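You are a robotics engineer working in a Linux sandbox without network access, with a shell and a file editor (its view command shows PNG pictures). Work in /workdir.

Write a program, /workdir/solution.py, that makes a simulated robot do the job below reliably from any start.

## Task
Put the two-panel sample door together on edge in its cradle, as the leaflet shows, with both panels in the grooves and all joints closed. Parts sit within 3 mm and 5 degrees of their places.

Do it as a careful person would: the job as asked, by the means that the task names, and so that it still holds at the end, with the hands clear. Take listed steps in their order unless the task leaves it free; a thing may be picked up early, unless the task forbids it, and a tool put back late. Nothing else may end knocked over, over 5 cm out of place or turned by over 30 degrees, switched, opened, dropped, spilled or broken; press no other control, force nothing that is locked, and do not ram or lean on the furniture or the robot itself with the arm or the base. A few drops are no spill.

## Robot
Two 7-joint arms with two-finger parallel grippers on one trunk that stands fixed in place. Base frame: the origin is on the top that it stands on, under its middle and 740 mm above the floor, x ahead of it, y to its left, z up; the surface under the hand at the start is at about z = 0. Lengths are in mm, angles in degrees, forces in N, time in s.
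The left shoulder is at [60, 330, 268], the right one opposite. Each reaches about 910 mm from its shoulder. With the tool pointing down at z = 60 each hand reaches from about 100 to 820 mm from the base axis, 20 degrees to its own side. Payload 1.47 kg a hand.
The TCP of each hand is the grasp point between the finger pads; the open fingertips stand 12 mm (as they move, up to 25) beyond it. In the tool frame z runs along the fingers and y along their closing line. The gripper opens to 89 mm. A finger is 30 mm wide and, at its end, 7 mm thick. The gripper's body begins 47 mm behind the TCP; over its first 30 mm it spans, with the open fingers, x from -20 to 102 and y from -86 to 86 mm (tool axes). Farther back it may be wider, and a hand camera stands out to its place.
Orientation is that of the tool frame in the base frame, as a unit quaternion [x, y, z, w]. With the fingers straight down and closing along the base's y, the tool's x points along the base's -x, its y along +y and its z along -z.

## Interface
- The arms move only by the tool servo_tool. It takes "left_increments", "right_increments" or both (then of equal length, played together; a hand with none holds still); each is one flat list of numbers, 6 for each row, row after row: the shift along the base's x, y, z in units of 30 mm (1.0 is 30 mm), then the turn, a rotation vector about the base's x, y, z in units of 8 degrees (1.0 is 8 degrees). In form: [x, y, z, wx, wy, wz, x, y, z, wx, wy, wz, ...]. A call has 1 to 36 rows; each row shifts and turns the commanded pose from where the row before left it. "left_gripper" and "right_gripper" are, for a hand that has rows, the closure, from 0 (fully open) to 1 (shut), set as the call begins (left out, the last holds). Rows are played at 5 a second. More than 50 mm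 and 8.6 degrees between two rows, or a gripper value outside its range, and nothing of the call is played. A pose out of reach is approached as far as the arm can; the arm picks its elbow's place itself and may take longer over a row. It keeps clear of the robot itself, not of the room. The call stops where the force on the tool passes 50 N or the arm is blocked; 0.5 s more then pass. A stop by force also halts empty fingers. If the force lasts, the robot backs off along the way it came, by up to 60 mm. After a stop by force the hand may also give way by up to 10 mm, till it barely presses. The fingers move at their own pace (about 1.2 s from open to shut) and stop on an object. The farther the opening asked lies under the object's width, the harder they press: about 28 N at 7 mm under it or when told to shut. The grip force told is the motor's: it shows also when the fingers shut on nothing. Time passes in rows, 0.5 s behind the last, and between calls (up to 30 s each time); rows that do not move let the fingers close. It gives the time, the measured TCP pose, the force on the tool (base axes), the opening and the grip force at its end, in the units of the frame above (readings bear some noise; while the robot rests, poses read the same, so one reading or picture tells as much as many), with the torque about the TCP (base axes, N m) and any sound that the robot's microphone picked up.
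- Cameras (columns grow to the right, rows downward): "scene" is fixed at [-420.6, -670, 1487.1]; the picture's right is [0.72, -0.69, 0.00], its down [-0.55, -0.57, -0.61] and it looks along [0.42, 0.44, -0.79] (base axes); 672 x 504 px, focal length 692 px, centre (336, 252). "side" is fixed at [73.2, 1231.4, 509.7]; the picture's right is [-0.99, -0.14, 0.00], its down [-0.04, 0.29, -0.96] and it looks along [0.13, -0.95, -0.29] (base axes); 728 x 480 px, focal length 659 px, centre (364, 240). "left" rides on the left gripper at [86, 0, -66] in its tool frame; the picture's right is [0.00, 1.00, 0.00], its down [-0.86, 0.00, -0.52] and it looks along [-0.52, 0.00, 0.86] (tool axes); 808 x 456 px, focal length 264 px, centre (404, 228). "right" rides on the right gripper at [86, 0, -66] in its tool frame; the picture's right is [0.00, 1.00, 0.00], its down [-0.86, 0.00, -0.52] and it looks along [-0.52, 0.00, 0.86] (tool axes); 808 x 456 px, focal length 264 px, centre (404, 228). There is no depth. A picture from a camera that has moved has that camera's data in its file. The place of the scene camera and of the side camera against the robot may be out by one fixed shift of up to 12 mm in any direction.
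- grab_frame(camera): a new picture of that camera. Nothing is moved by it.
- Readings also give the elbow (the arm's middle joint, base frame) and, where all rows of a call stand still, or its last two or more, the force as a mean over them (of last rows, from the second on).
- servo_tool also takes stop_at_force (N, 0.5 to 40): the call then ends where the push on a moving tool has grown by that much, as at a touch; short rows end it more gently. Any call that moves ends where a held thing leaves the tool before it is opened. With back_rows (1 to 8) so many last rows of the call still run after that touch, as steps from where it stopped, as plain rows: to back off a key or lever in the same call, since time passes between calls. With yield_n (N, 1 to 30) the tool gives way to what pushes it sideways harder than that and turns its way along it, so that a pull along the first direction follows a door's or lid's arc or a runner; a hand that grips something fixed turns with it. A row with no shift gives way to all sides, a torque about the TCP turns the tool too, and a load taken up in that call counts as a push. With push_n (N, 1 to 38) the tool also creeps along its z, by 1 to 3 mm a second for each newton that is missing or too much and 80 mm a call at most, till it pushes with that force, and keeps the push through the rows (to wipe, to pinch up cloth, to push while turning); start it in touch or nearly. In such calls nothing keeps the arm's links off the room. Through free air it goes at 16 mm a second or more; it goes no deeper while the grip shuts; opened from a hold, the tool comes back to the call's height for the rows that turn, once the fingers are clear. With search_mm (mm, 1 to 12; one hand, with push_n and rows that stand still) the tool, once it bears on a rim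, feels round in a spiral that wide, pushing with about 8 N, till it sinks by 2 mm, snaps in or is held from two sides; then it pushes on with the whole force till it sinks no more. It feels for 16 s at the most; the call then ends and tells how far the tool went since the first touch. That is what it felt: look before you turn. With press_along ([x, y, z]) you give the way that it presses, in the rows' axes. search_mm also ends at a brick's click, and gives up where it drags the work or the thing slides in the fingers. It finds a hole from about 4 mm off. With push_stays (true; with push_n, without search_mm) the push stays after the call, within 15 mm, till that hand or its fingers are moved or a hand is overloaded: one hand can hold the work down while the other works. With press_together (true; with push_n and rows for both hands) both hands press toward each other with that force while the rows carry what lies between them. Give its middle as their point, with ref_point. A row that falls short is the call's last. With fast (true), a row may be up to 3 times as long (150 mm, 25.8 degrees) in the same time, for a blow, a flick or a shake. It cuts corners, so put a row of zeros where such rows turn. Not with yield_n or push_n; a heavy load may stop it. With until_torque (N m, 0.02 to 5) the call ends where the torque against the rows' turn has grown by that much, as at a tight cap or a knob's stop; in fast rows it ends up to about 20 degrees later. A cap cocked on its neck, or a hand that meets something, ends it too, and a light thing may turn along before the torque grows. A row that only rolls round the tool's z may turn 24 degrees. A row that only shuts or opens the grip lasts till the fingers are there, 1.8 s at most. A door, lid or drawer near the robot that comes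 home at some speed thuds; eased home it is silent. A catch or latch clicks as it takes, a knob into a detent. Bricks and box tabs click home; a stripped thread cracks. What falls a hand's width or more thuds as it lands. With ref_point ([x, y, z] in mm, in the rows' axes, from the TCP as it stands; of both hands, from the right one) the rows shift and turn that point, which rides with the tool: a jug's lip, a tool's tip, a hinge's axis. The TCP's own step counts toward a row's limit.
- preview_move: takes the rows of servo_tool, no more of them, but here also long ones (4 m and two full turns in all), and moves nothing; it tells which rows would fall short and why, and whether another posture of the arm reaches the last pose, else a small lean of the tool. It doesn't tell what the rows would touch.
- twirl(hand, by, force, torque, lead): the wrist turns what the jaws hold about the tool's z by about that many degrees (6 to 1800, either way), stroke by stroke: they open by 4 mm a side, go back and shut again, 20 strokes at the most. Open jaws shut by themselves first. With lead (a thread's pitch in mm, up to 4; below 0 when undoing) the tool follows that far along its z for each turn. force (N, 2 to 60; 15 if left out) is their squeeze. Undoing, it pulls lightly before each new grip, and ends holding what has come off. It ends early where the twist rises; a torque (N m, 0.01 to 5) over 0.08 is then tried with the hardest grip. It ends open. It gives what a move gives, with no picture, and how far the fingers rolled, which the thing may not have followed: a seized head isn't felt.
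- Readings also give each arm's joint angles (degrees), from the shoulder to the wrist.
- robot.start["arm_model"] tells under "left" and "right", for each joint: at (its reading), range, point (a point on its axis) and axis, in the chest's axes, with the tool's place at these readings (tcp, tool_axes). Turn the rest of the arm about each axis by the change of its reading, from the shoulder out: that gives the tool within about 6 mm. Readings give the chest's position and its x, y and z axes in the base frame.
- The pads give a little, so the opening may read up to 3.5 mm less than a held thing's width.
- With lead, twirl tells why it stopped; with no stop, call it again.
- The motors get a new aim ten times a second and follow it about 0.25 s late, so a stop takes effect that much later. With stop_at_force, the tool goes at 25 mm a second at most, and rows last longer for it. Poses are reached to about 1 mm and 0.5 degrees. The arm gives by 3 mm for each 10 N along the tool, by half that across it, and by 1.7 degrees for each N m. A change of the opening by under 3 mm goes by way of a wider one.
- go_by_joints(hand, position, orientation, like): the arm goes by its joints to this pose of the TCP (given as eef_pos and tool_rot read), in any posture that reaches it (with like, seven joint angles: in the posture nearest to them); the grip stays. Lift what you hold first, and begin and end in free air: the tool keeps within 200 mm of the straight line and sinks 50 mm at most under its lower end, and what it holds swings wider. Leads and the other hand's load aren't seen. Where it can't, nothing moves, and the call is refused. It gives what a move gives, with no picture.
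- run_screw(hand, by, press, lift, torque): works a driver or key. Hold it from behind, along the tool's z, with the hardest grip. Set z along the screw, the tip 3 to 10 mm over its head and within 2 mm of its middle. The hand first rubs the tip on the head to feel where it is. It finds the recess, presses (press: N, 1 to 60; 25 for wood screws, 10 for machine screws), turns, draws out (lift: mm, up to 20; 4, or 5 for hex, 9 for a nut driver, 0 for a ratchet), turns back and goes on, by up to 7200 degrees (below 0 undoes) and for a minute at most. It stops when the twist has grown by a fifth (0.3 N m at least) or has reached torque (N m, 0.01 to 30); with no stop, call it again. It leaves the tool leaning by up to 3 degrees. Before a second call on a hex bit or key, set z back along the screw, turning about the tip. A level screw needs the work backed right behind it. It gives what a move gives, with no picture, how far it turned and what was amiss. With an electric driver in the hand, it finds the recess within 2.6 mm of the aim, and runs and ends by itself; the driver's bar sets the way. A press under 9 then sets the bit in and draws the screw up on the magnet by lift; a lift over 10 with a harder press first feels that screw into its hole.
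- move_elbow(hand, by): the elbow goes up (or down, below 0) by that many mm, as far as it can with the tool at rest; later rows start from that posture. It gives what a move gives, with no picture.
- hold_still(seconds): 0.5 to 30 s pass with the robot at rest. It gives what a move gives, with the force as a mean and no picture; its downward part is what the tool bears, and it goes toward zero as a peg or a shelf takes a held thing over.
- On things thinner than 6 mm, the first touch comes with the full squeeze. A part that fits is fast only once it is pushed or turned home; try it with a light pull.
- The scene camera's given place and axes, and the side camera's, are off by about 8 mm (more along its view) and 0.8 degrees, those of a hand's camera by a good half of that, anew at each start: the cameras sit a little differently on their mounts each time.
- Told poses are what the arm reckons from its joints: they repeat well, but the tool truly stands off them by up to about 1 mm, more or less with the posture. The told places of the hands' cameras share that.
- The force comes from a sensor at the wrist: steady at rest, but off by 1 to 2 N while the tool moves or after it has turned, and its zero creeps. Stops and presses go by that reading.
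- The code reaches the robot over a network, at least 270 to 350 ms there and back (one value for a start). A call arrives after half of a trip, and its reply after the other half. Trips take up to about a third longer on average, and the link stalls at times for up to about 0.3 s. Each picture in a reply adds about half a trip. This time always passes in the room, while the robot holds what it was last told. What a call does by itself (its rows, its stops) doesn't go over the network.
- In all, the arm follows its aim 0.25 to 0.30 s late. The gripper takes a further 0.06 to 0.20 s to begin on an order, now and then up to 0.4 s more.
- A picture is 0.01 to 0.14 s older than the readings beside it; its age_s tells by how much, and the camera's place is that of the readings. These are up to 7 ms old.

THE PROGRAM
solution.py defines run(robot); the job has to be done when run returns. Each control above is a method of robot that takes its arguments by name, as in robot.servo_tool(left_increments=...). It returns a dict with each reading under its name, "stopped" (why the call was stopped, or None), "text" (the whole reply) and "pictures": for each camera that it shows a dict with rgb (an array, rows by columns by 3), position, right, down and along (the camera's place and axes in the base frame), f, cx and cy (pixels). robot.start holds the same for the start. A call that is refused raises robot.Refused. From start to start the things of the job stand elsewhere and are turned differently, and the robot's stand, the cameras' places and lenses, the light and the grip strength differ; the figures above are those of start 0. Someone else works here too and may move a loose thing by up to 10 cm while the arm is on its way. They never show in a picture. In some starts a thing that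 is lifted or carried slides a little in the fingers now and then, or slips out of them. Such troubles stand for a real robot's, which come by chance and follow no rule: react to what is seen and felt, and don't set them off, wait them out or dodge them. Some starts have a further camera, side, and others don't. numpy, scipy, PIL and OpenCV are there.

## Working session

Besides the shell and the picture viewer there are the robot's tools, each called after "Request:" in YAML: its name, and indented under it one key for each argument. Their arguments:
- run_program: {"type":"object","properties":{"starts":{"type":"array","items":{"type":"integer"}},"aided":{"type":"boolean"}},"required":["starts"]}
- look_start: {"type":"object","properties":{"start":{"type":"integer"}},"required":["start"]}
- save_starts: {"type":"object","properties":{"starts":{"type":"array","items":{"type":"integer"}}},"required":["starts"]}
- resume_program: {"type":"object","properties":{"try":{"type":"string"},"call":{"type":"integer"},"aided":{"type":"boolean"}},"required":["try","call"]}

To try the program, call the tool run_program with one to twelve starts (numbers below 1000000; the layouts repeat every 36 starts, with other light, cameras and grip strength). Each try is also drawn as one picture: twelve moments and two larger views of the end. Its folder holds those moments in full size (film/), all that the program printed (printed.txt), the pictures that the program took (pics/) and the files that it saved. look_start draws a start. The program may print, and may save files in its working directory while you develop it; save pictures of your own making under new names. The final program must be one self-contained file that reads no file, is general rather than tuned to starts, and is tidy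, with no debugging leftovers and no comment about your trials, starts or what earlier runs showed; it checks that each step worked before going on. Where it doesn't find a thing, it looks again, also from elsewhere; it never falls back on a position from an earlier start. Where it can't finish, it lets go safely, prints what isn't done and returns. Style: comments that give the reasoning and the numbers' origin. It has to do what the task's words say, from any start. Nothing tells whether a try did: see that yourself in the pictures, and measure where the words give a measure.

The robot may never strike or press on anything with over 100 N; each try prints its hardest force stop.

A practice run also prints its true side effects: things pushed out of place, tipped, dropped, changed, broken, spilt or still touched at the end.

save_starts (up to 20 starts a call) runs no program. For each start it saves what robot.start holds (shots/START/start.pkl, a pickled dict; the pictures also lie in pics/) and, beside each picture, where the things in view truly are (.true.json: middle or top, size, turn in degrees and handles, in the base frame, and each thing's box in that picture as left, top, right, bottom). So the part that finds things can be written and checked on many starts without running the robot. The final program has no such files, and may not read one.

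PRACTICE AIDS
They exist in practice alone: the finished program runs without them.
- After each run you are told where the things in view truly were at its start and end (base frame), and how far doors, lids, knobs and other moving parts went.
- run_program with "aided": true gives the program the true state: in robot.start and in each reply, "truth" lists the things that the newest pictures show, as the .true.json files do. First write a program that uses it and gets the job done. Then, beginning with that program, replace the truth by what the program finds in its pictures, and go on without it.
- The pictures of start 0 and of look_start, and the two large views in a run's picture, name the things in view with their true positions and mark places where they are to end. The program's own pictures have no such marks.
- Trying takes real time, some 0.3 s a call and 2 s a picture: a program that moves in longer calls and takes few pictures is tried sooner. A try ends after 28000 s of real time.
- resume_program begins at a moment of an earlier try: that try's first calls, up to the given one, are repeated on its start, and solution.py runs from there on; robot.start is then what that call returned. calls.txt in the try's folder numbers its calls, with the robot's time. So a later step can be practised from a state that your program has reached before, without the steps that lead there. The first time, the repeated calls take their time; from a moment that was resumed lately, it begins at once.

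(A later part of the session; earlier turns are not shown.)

View /workdir/v/sc0.png

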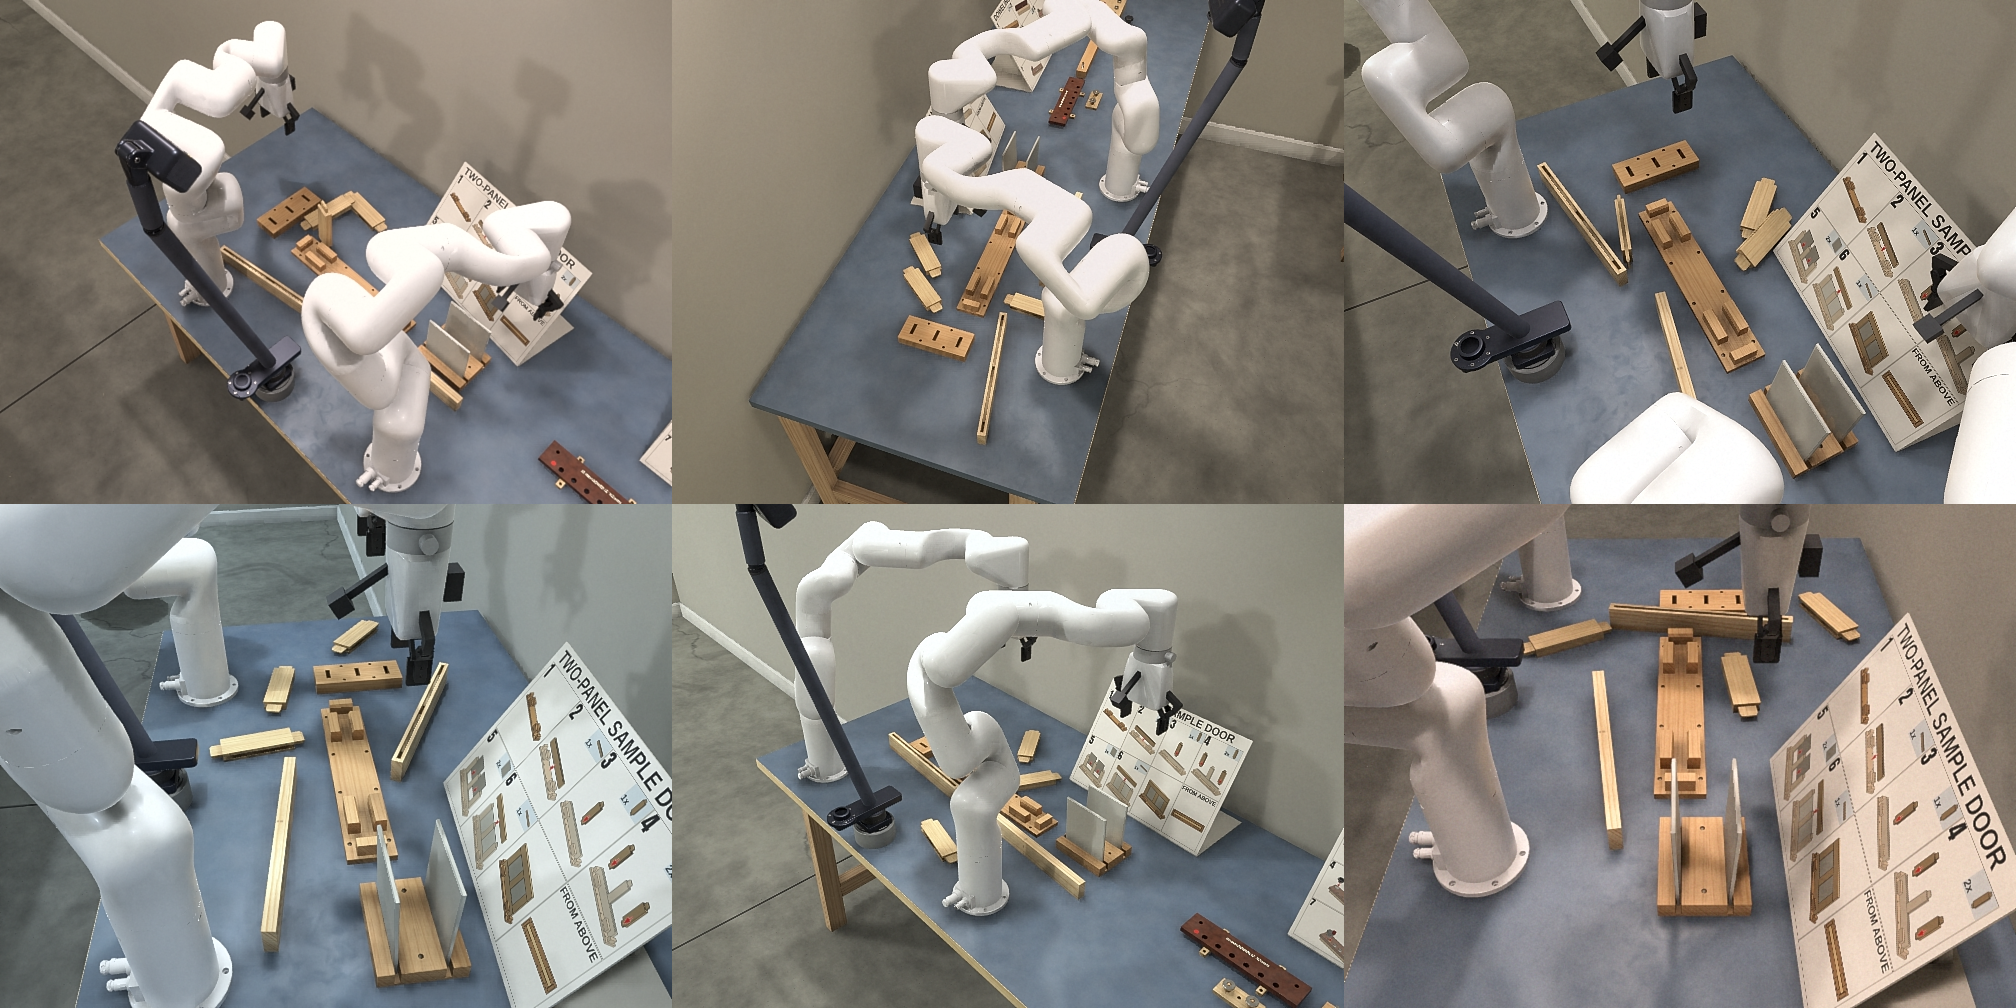

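```bash
cd /workdir; python3 -c "
import json,pickle
for s in range(25,36):
    t=json.load(open(f'shots/{s}/pics/000_scene.true.json'))
    d=pickle.load(open(f'shots/{s}/start.pkl','rb'))
    print('---',s, d['left_eef_pos'], d['right_eef_pos'], list(d['pictures']), d['left_tool_rot'], d['right_tool_rot'])
    for th in t['things']:
        print('   ',th['name'][:12].ljust(12), th['centre'], th['yaw'], th['tilt'])
"; python3 -c "
from PIL import Image
for g in range(6):
    W=Image.new('RGB',(672*3,504*2))
    for i in range(6):
        W.paste(Image.open(f'shots/{g*6+i}/pics/000_scene.png'),(672*(i%3),504*(i//3)))
    W.save(f'v/sc{g}.png')
"
```

```text
--- 25 [186.4, 710.3, 346.4] [462.0, 23.3, 347.5] ['scene', 'right', 'left', 'side'] [0.0, 1.0, 0.0, 0.0] [0.0, 1.0, 0.0, 0.0]
    grooved door [143.0, 623.0, 23.0] -123.0 0
    grooved door [198.0, 244.0, 23.0] -97.0 180
    door end rai [454.0, 693.0, 22.0] 140.0 90
    twin-grooved [542.0, 636.0, 10.0] 26.0 90
    door end rai [595.0, 769.0, 10.0] 52.0 90
    small primed [320.0, 150.0, 78.0] -90.0 2
    small primed [390.0, 150.0, 78.0] -90.0 2
    leaflet      [535.0, 270.0, 133.0] -86.0 0
--- 26 [369.0, 130.4, 311.2] [337.4, -198.9, 358.0] ['scene', 'right', 'left', 'side'] [0.0, 1.0, -0.001, 0.001] [-0.001, 1.0, 0.0, 0.0]
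    grooved door [118.0, 88.0, 23.0] 74.0 0
    grooved door [181.0, -318.0, 23.0] -98.0 180
    door end rai [366.0, -6.0, 10.0] -177.0 90
    twin-grooved [459.0, 71.0, 10.0] -9.0 90
    door end rai [319.0, 352.0, 10.0] 82.0 90
    small primed [271.0, -400.0, 78.0] -90.0 2
    small primed [340.0, -400.0, 78.0] -90.0 2
    leaflet      [490.0, -396.0, 133.0] -81.0 0
--- 27 [412.0, 210.5, 315.8] [374.2, -116.1, 344.7] ['scene', 'right', 'left', 'side'] [0.0, 1.0, 0.0, 0.0] [0.0, 1.0, 0.0, 0.0]
    grooved door [182.0, 203.0, 23.0] 178.0 0
    grooved door [152.0, -100.0, 23.0] -84.0 180
    door end rai [465.0, 153.0, 10.0] -87.0 90
    twin-grooved [427.0, 26.0, 12.0] 132.0 92
    door end rai [144.0, 127.0, 10.0] -84.0 90
    small primed [321.0, -350.0, 78.0] -90.0 2
    small primed [390.0, -350.0, 78.0] -90.0 2
    leaflet      [571.0, -322.0, 133.0] -94.0 0
--- 28 [67.6, 730.6, 333.9] [455.0, 82.8, 288.1] ['scene', 'right', 'left', 'side'] [-0.001, 1.0, -0.001, -0.001] [0.0, 1.0, 0.001, 0.0]
    grooved door [17.0, 606.0, 23.0] -83.0 0
    grooved door [172.0, 201.0, 23.0] -99.0 180
    door end rai [220.0, 748.0, 32.0] 105.0 69
    twin-grooved [198.0, 831.0, 10.0] -54.0 90
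    door end rai [137.0, 694.0, 14.0] -167.0 90
    small primed [270.0, 100.0, 78.0] -90.0 2
    small primed [339.0, 100.0, 78.0] -90.0 2
    leaflet      [531.0, 223.0, 133.0] -87.0 0
--- 29 [368.9, 130.6, 333.4] [347.6, -180.7, 331.8] ['scene', 'right', 'left', 'side'] [0.001, 1.0, 0.001, 0.0] [0.0, 1.0, 0.0, 0.001]
    grooved door [122.0, 2.0, 23.0] -85.0 0
    grooved door [196.0, -227.0, 23.0] -88.0 180
    door end rai [415.0, 328.0, 10.0] -98.0 90
    twin-grooved [376.0, 118.0, 32.0] -153.0 93
    door end rai [415.0, 88.0, 10.0] 162.0 90
    small primed [270.0, -400.0, 78.0] -90.0 2
    small primed [340.0, -400.0, 78.0] -90.0 2
    leaflet      [498.0, -419.0, 133.0] -82.0 0
--- 30 [371.5, 123.5, 336.5] [549.8, -330.2, 216.3] ['scene', 'right', 'left', 'side'] [0.0, 1.0, 0.0, 0.0] [0.0, 1.0, 0.0, 0.001]
    grooved door [146.0, 136.0, 23.0] 88.0 0
    grooved door [212.0, -151.0, 23.0] -89.0 180
    door end rai [474.0, 194.0, 10.0] -73.0 90
    twin-grooved [203.0, 242.0, 36.0] -72.0 112
    door end rai [451.0, -8.0, 10.0] 174.0 90
    small primed [320.0, -350.0, 78.0] -90.0 2
    small primed [390.0, -350.0, 78.0] -90.0 2
    leaflet      [567.0, -376.0, 133.0] -99.0 0
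--- 31 [385.2, 71.3, 329.0] [379.3, -265.5, 358.1] ['scene', 'right', 'left', 'side'] [-0.001, 1.0, 0.0, 0.0] [0.0, 1.0, 0.0, 0.001]
    grooved door [144.0, 85.0, 23.0] -178.0 0
    grooved door [187.0, -342.0, 23.0] -107.0 180
    door end rai [154.0, 200.0, 10.0] 97.0 90
    twin-grooved [313.0, 168.0, 36.0] 85.0 90
    door end rai [462.0, -58.0, 10.0] 122.0 90
    small primed [321.0, -450.0, 78.0] -90.0 2
    small primed [390.0, -450.0, 78.0] -90.0 2
    leaflet      [552.0, -469.0, 133.0] -82.0 0
--- 32 [420.0, 484.1, 282.6] [460.6, 38.2, 267.4] ['scene', 'right', 'left', 'side'] [-0.001, 1.0, 0.0, 0.0] [-0.001, 1.0, -0.001, 0.001]
    grooved door [112.0, 574.0, 23.0] 67.0 0
    grooved door [217.0, 134.0, 23.0] -84.0 180
    door end rai [413.0, 369.0, 10.0] -176.0 90
    twin-grooved [549.0, 498.0, 10.0] -45.0 90
    door end rai [419.0, 560.0, 10.0] -122.0 90
    small primed [320.0, 50.0, 78.0] -90.0 2
    small primed [390.0, 50.0, 78.0] -90.0 2
    leaflet      [578.0, 187.0, 133.0] -87.0 0
--- 33 [67.8, 730.6, 337.1] [388.0, 49.6, 287.3] ['scene', 'right', 'left', 'side'] [-0.001, 1.0, 0.001, 0.0] [-0.001, 1.0, 0.0, 0.0]
    grooved door [629.0, 476.0, 23.0] 75.0 0
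    grooved door [160.0, 174.0, 23.0] -94.0 180
    door end rai [385.0, 727.0, 28.0] -119.0 80
    twin-grooved [155.0, 683.0, 10.0] -51.0 90
    door end rai [173.0, 468.0, 10.0] 22.0 90
    small primed [320.0, 50.0, 78.0] -90.0 2
    small primed [390.0, 50.0, 78.0] -90.0 2
    leaflet      [536.0, 3.0, 133.0] -94.0 0
--- 34 [376.6, 106.3, 312.8] [410.9, -212.4, 320.7] ['scene', 'right', 'left', 'side'] [0.001, 1.0, 0.0, -0.001] [0.0, 1.0, 0.0, 0.0]
    grooved door [287.0, 218.0, 23.0] 175.0 0
    grooved door [216.0, -149.0, 23.0] -102.0 180
    door end rai [530.0, 24.0, 10.0] 135.0 90
    twin-grooved [582.0, 268.0, 10.0] -2.0 90
    door end rai [572.0, -22.0, 22.0] -120.0 100
    small primed [321.0, -350.0, 78.0] -90.0 2
    small primed [390.0, -350.0, 78.0] -90.0 2
    leaflet      [562.0, -313.0, 133.0] -94.0 0
--- 35 [340.4, 193.2, 349.0] [451.5, -102.2, 271.0] ['scene', 'right', 'left', 'side'] [0.0, 1.0, 0.0, 0.0] [0.0, 1.0, 0.0, 0.0]
    grooved door [219.0, 265.0, 23.0] -76.0 0
    grooved door [158.0, -88.0, 23.0] -67.0 180
    door end rai [337.0, 316.0, 36.0] 14.0 90
    twin-grooved [587.0, 235.0, 10.0] 132.0 90
    door end rai [503.0, 68.0, 10.0] -45.0 90
    small primed [320.0, -300.0, 78.0] -90.0 2
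    small primed [390.0, -300.0, 78.0] -90.0 2
    leaflet      [571.0, -284.0, 133.0] -78.0 0
```

View /workdir/v/sc1.png

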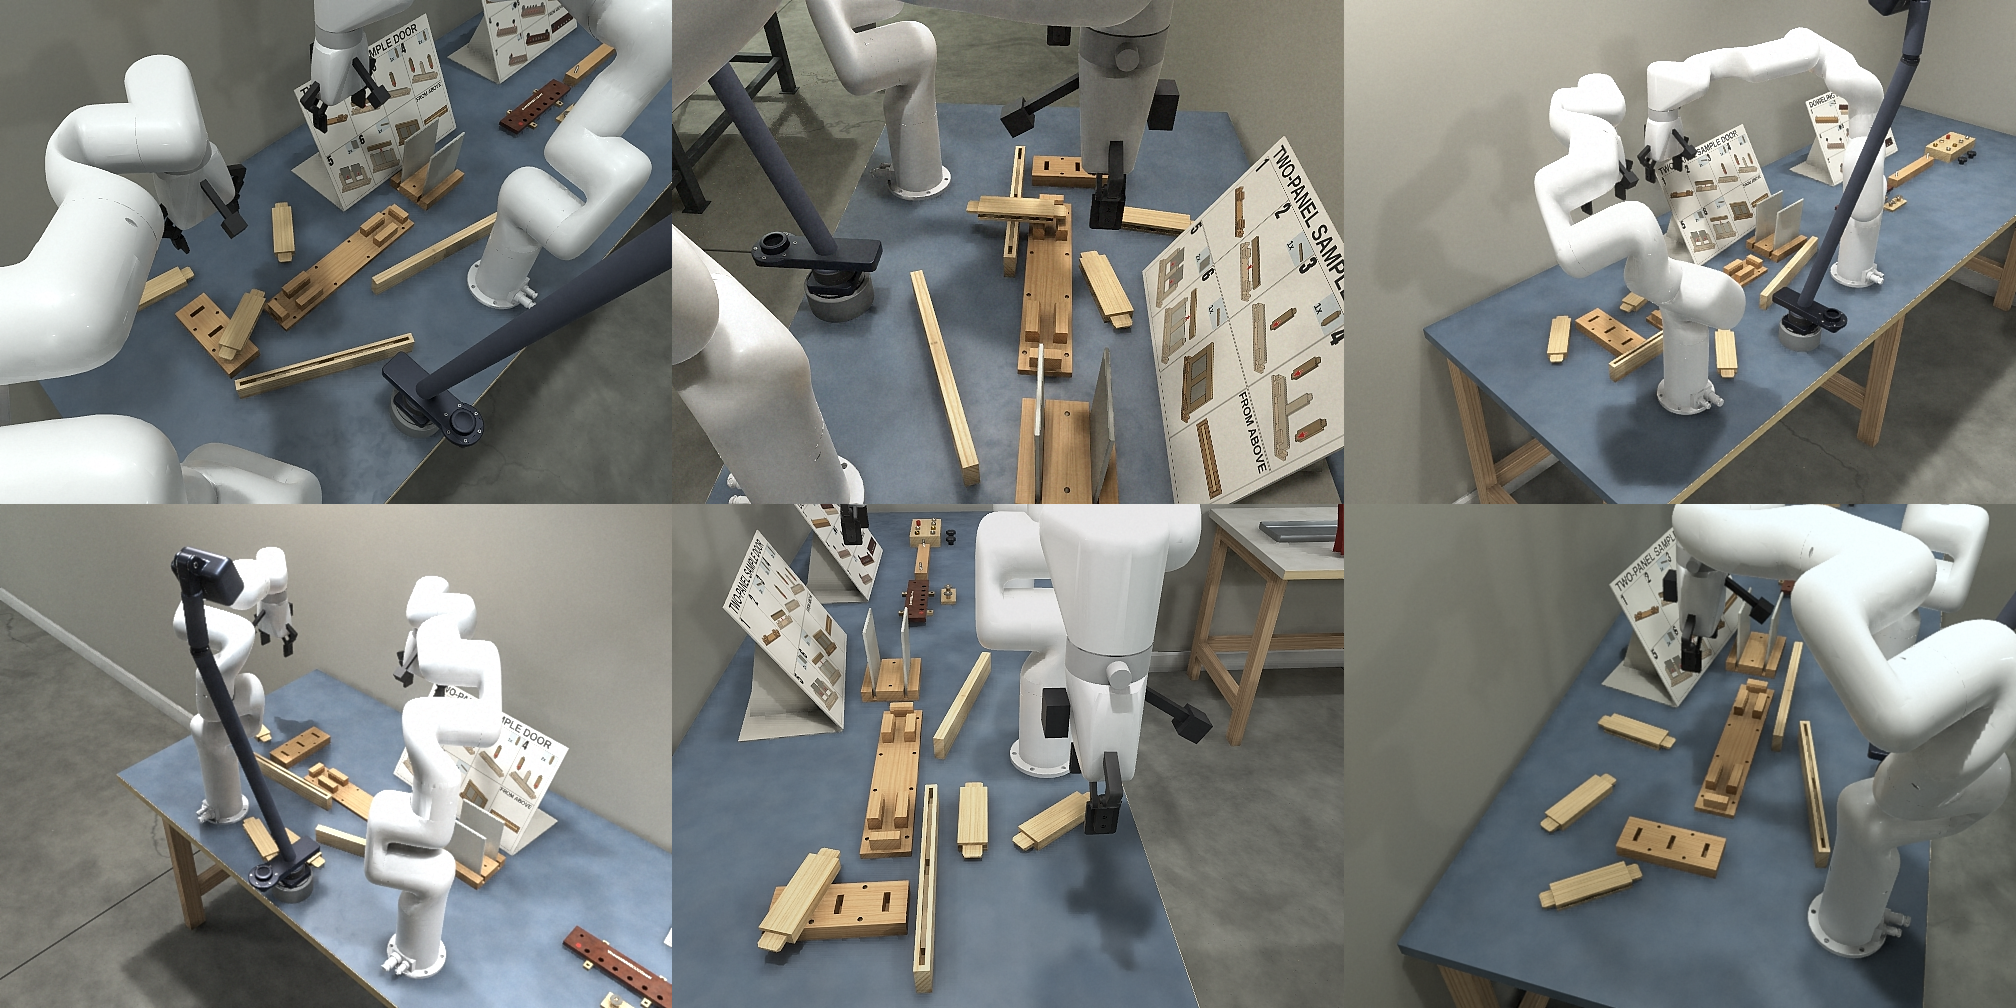

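View /workdir/v/sc3.png

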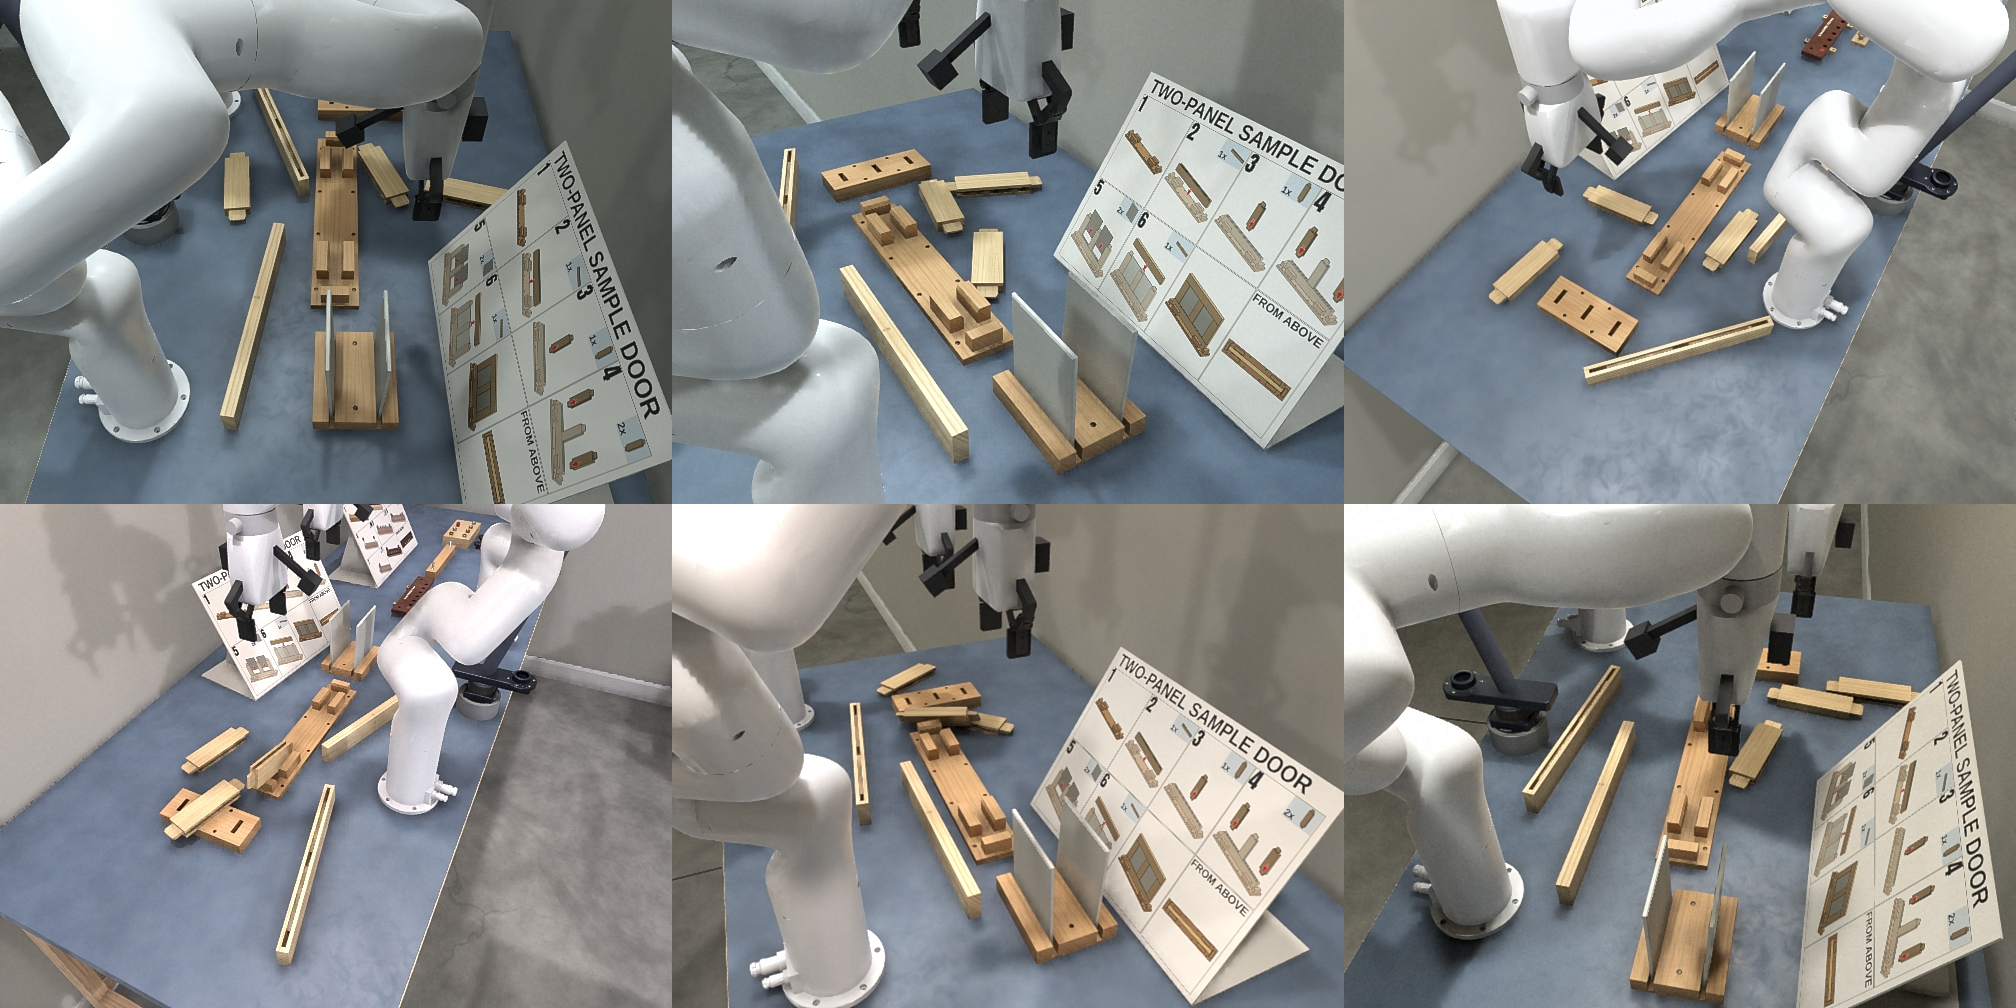

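```bash
cd /workdir; cat > base.py <<'EOF'
import numpy as np, pickle, time
from scipy.spatial.transform import Rotation as Rot
DOWN = np.array([[-1.,0,0],[0,1,0],[0,0,-1]])
def rx(a): return Rot.from_euler('x',a,degrees=True).as_matrix()
def ry(a): return Rot.from_euler('y',a,degrees=True).as_matrix()
def rz(a): return Rot.from_euler('z',a,degrees=True).as_matrix()
class Bot:
    def __init__(s, robot):
        s.r=robot; s.st=robot.start; s.shots=[]
    def pose(s,h):
        return np.array(s.st[h+'_eef_pos'],float), Rot.from_quat(s.st[h+'_tool_rot']).as_matrix()
    def move(s,h,p,R,step=30,grip=None,**kw):
        p0,R0=s.pose(h)
        d=np.array(p,float)-p0; w=np.degrees(Rot.from_matrix(R@R0.T).as_rotvec())
        n=int(max(1,np.ceil(np.linalg.norm(d)/step),np.ceil(np.linalg.norm(w)/8)))
        row=list(d/n/30)+list(w/n/8)
        while n>0:
            k=min(n,36); n-=k
            a={h+'_increments':[float(x) for x in row*k]}
            if grip is not None: a[h+'_gripper']=grip
            s.st=s.r.servo_tool(**a,**kw)
            if s.st['stopped']: print('stopped',s.st['stopped']); break
        return s.st
    def look(s,h,cam,target,yaw=0):
        cam=np.array(cam,float); a=np.array(target,float)-cam; a/=np.linalg.norm(a)
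        r=rz(yaw)@np.array([0,1.,0]); r-=a*(r@a); r/=np.linalg.norm(r)
        Rc=np.c_[r,np.cross(a,r),a]
        C=np.array([[0,1,0],[-.856,0,-.517],[-.517,0,.856]]).T
        R=Rc@C.T
        R=Rot.from_matrix(R).as_matrix()
        s.move(h,cam-R@np.array([86,0,-66.]),R)
        return s.snap(h)
    def snap(s,h):
        g=s.r.grab_frame(camera=h)
        s.shots.append((h,{k:v for k,v in s.st.items() if k!='pictures'},g))
        return g
    def save(s,name='shots.pkl'):
        pickle.dump(s.shots,open(name,'wb'))
EOF
cat base.py > solution.py; cat >> solution.py <<'EOF'
def run(robot):
    b=Bot(robot)
    print(robot.start.keys()); print(robot.start.get('truth'))
    t=time.time()
    st=b.move('right',[400,-330,330],DOWN); print(time.time()-t, st['text'], st.keys(), st['pictures'].keys())
    t=time.time()
    g=b.look('right',[330,-238,330],[540,-238,130]); print(time.time()-t,g['text'],g.keys(), g.get('truth'))
    b.look('right',[400,-330,330],[560,-330,170])
    b.look('right',[400,-150,330],[560,-150,170])
    b.move('right',[330,-400,350],DOWN)
    b.look('left',[320,0,280],[320,0,0])
    b.look('left',[320,100,200],[320,100,0])
    b.look('left',[350,300,200],[350,300,0])
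    b.look('left',[450,150,200],[474,148,0])
    b.look('left',[200,120,180],[200,120,0],yaw=-60)
    b.save()
EOF
```

```text
(no output)
```

Request:
run_program:
  starts: [3]
  aided: true

```text
start 3: the program ran to its end; ended at 28 s after 18 calls; force stops 0; side effects: none; picture: runs/003_start3/film.png
truly, at the start (base frame, mm): grooved door stile middle [474.0, 148.0, 23.0], turned -118.0 degrees; grooved door stile middle [195.0, -136.0, 23.0], turned -98.0 degrees; door end rail middle [161.0, 120.0, 10.0], turned -82.0 degrees; twin-grooved door rail middle [400.0, 505.0, 10.0], turned -40.0 degrees; door end rail middle [210.0, 305.0, 10.0], turned 168.0 degrees; small primed panel middle [320.0, -300.0, 78.0], turned -90.0 degrees; small primed panel middle [390.0, -300.0, 78.0], turned -90.0 degrees; leaflet middle [556.0, -238.0, 133.0], turned -93.0 degrees
truly, at the end (base frame, mm): grooved door stile middle [474.0, 148.0, 23.0], turned -118.0 degrees; grooved door stile middle [195.0, -136.0, 23.0], turned -98.0 degrees; door end rail middle [161.0, 120.0, 10.0], turned -82.0 degrees; twin-grooved door rail middle [400.0, 505.0, 10.0], turned -40.0 degrees; door end rail middle [210.0, 305.0, 10.0], turned 168.0 degrees; small primed panel middle [320.0, -300.0, 78.0], turned -90.0 degrees; small primed panel middle [390.0, -300.0, 78.0], turned -90.0 degrees; leaflet middle [556.0, -238.0, 133.0], turned -93.0 degrees
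], 'yaw': -93.0, 'tilt': 0, 'foot_top_z': [0.0, 265.0]}]
1.668478012084961 t: 2.6
left_eef_pos: [385.6, 255.2, 326.9]
left_tool_rot: [0.0, 1.0, 0.0, 0.001]
left_wrist_force: [0.2, 0.1, 0.0]
left_torque: [-0.02, 0.02, 0.0]
left_opening: 88.7
left_grip_force: 0.1
left_joint angles: [81.4, -48.0, -44.9, 125.1, -31.8, 92.6, -133.9]
left_elbow: [67.9, 525.9, 492.0]
right_eef_pos: [399.7, -329.9, 330.7]
right_tool_rot: [0.0, 1.0, 0.001, 0.0]
right_wrist_force: [0.1, -0.1, 0.1]
right_torque: [0.0, 0.01, 0.01]
right_opening: 88.7
right_grip_force: 0.0
right_joint angles: [25.5, -29.2, -19.5, 125.7, -9.3, 82.1, -170.4]
right_elbow: [-21.9, -388.9, 547.9]
right joints allow a turn about the tool's z of: [360.0, -70.0]
chest position: [0.0, -0.0, 268.1]
chest axes: [[1.0, 0.0, 0.0], [0.0, 1.0, 0.0], [0.0, 0.0, 1.0]] dict_keys(['stopped', 'text', 't', 'left_eef_pos', 'left_tool_rot', 'left_wrist_force', 'left_torque', 'left_opening', 'left_grip_force', 'left_joint angles', 'left_elbow', 'right_eef_pos', 'right_tool_rot', 'right_wrist_force', 'right_torque', 'right_opening', 'right_grip_force', 'right_joint angles', 'right_elbow', "right joints allow a turn about the tool's z of", 'chest position', 'chest axes', 'truth', 'pictures']) dict_keys([])
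2.171262502670288 taken dict_keys(['stopped', 'text', 'taken', 'truth', 'pictures']) [{'name': 'grooved door stile', 'centre': [474.0, 148.0, 23.0], 'size': [340.0, 19.0, 45.0], 'yaw': -118.0, 'tilt': 0, 'foot_top_z': [0.0, 45.0]}, {'name': 'grooved door stile', 'centre': [195.0, -136.0, 23.0], 'size': [340.0, 19.0, 45.0], 'yaw': -98.0, 'tilt': 180, 'foot_top_z': [0.0, 45.0]}, {'name': 'door end rail', 'centre': [161.0, 120.0, 10.0], 'size': [45.0, 19.0, 172.0], 'yaw': -82.0, 'tilt': 90, 'foot_top_z': [0.0, 19.0]}, {'name': 'twin-grooved door rail', 'centre': [400.0, 505.0, 10.0], 'size': [45.0, 19.0, 172.0], 'yaw': -40.0, 'tilt': 90, 'foot_top_z': [0.0, 19.0]}, {'name': 'door end rail', 'centre': [210.0, 305.0, 10.0], 'size': [45.0, 19.0, 172.0], 'yaw': 168.0, 'tilt': 90, 'foot_top_z': [0.0, 19.0]}, {'name': 'small primed panel', 'centre': [320.0, -300.0, 78.0], 'size': [116.0, 6.0, 144.0], 'yaw': -90.0, 'tilt': 2, 'foot_top_z': [6.0, 151.0]}, {'name': 'small primed panel', 'centre': [390.0, -300.0, 78.0], 'size': [116.0, 6.0, 144.0], 'yaw': -90.0, 'tilt': 2, 'foot_top_z': [6.0, 151.0]}, {'name': 'leaflet', 'centre': [556.0, -238.0, 133.0], 'size': [420.0, 193.0, 265.0], 'yaw': -93.0, 'tilt': 0, 'foot_top_z': [0.0, 265.0]}]
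```

```bash
cd /workdir; ls -R runs/003_start3; cat runs/003_start3/calls.txt | cut -c1-200; head -c 600 runs/003_start3/printed.txt
```

```text
runs/003_start3:
calls.txt
film
film.png
pics
printed.txt
shots.pkl
solution.py

runs/003_start3/film:
00_0s.png
01_0s.png
02_6s.png
03_6s.png
04_13s.png
05_13s.png
06_18s.png
07_18s.png
08_24s.png
09_24s.png
10_28s.png
11_28s.png

runs/003_start3/pics:
000_left.json
000_left.png
000_right.json
000_right.png
000_scene.json
000_scene.png
000_side.json
000_side.png
003_right.json
003_right.png
006_right.json
006_right.png
008_right.json
008_right.png
012_left.json
012_left.png
015_left.json
015_left.png
017_left.json
017_left.png
020_left.json
020_left.png
022_left.json
022_left.png
1 2.6 s servo_tool
2 4.2 s servo_tool
3 4.6 s grab_frame
4 6.4 s servo_tool
5 6.8 s grab_frame
6 9.3 s servo_tool
7 9.6 s grab_frame
8 13.0 s servo_tool
9 15.9 s servo_tool
10 16.3 s grab_frame
11 18.4 s servo_tool
12 18.8 s grab_frame
13 21.3 s servo_tool
14 21.6 s grab_frame
15 24.1 s servo_tool
16 24.4 s grab_frame
17 27.5 s servo_tool
18 27.9 s grab_frame
dict_keys(['stopped', 'text', 't', 'left_eef_pos', 'left_tool_rot', 'left_wrist_force', 'left_torque', 'left_opening', 'left_grip_force', 'left_joint angles', 'left_elbow', 'right_eef_pos', 'right_tool_rot', 'right_wrist_force', 'right_torque', 'right_opening', 'right_grip_force', 'right_joint angles', 'right_elbow', 'chest position', 'chest axes', 'truth', 'pictures', 'arm_model'])
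[{'name': 'grooved door stile', 'centre': [474.0, 148.0, 23.0], 'size': [340.0, 19.0, 45.0], 'yaw': -118.0, 'tilt': 0, 'foot_top_z': [0.0, 45.0]}, {'name': 'grooved door stile', 'centre': [195.0, -136.0, 23.0], 'si
```

View /workdir/runs/003_start3/film.png

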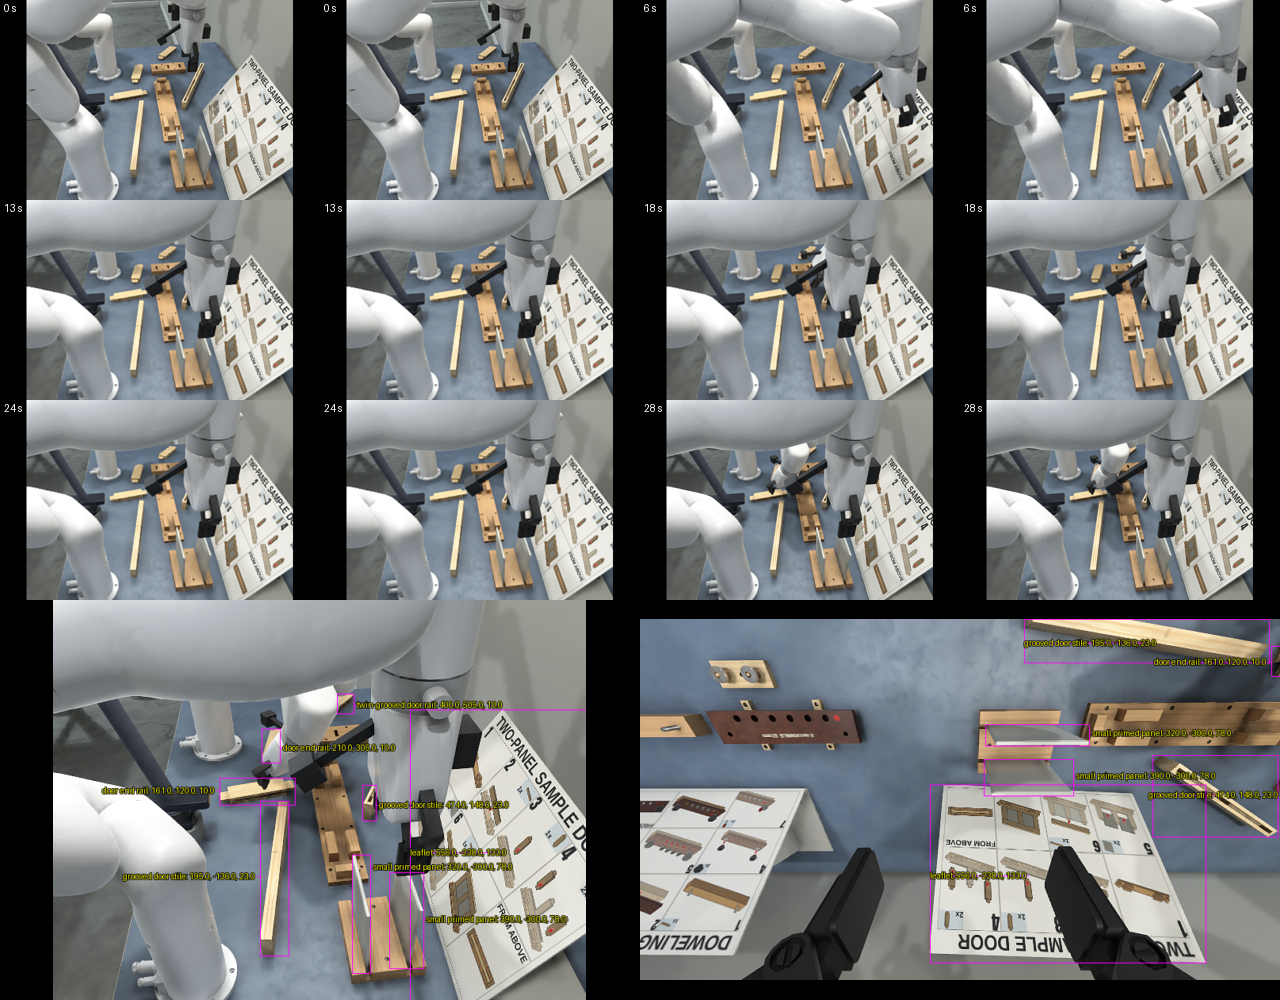

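```bash
cd /workdir; cat > mont.py <<'EOF'
import sys
from PIL import Image
def mont(files,out,cols=2,scale=1.0,rot=False):
    ims=[f if isinstance(f,Image.Image) else (Image.open(f) if isinstance(f,str) else Image.fromarray(f)) for f in files]
    ims=[i.convert('RGB') for i in ims]
    if rot: ims=[i.rotate(180) for i in ims]
    if scale!=1: ims=[i.resize((int(i.width*scale),int(i.height*scale)),Image.BICUBIC) for i in ims]
    w=max(i.width for i in ims); h=max(i.height for i in ims)
    W=Image.new('RGB',(w*min(cols,len(ims)),h*((len(ims)+cols-1)//cols)))
    for k,i in enumerate(ims): W.paste(i,(w*(k%cols),h*(k//cols)))
    W.save(out)
if __name__=='__main__':
    mont(sys.argv[4:],sys.argv[1],int(sys.argv[2]),float(sys.argv[3]))
EOF
python3 -c "
from mont import *
p='runs/003_start3/pics/'
mont([p+'003_right.png',p+'006_right.png',p+'008_right.png'],'v/a.png',2,1.2,True)
mont([p+'012_left.png',p+'015_left.png',p+'017_left.png',p+'020_left.png',p+'022_left.png'],'v/b.png',2,1.2)
"
```

```text
(no output)
```

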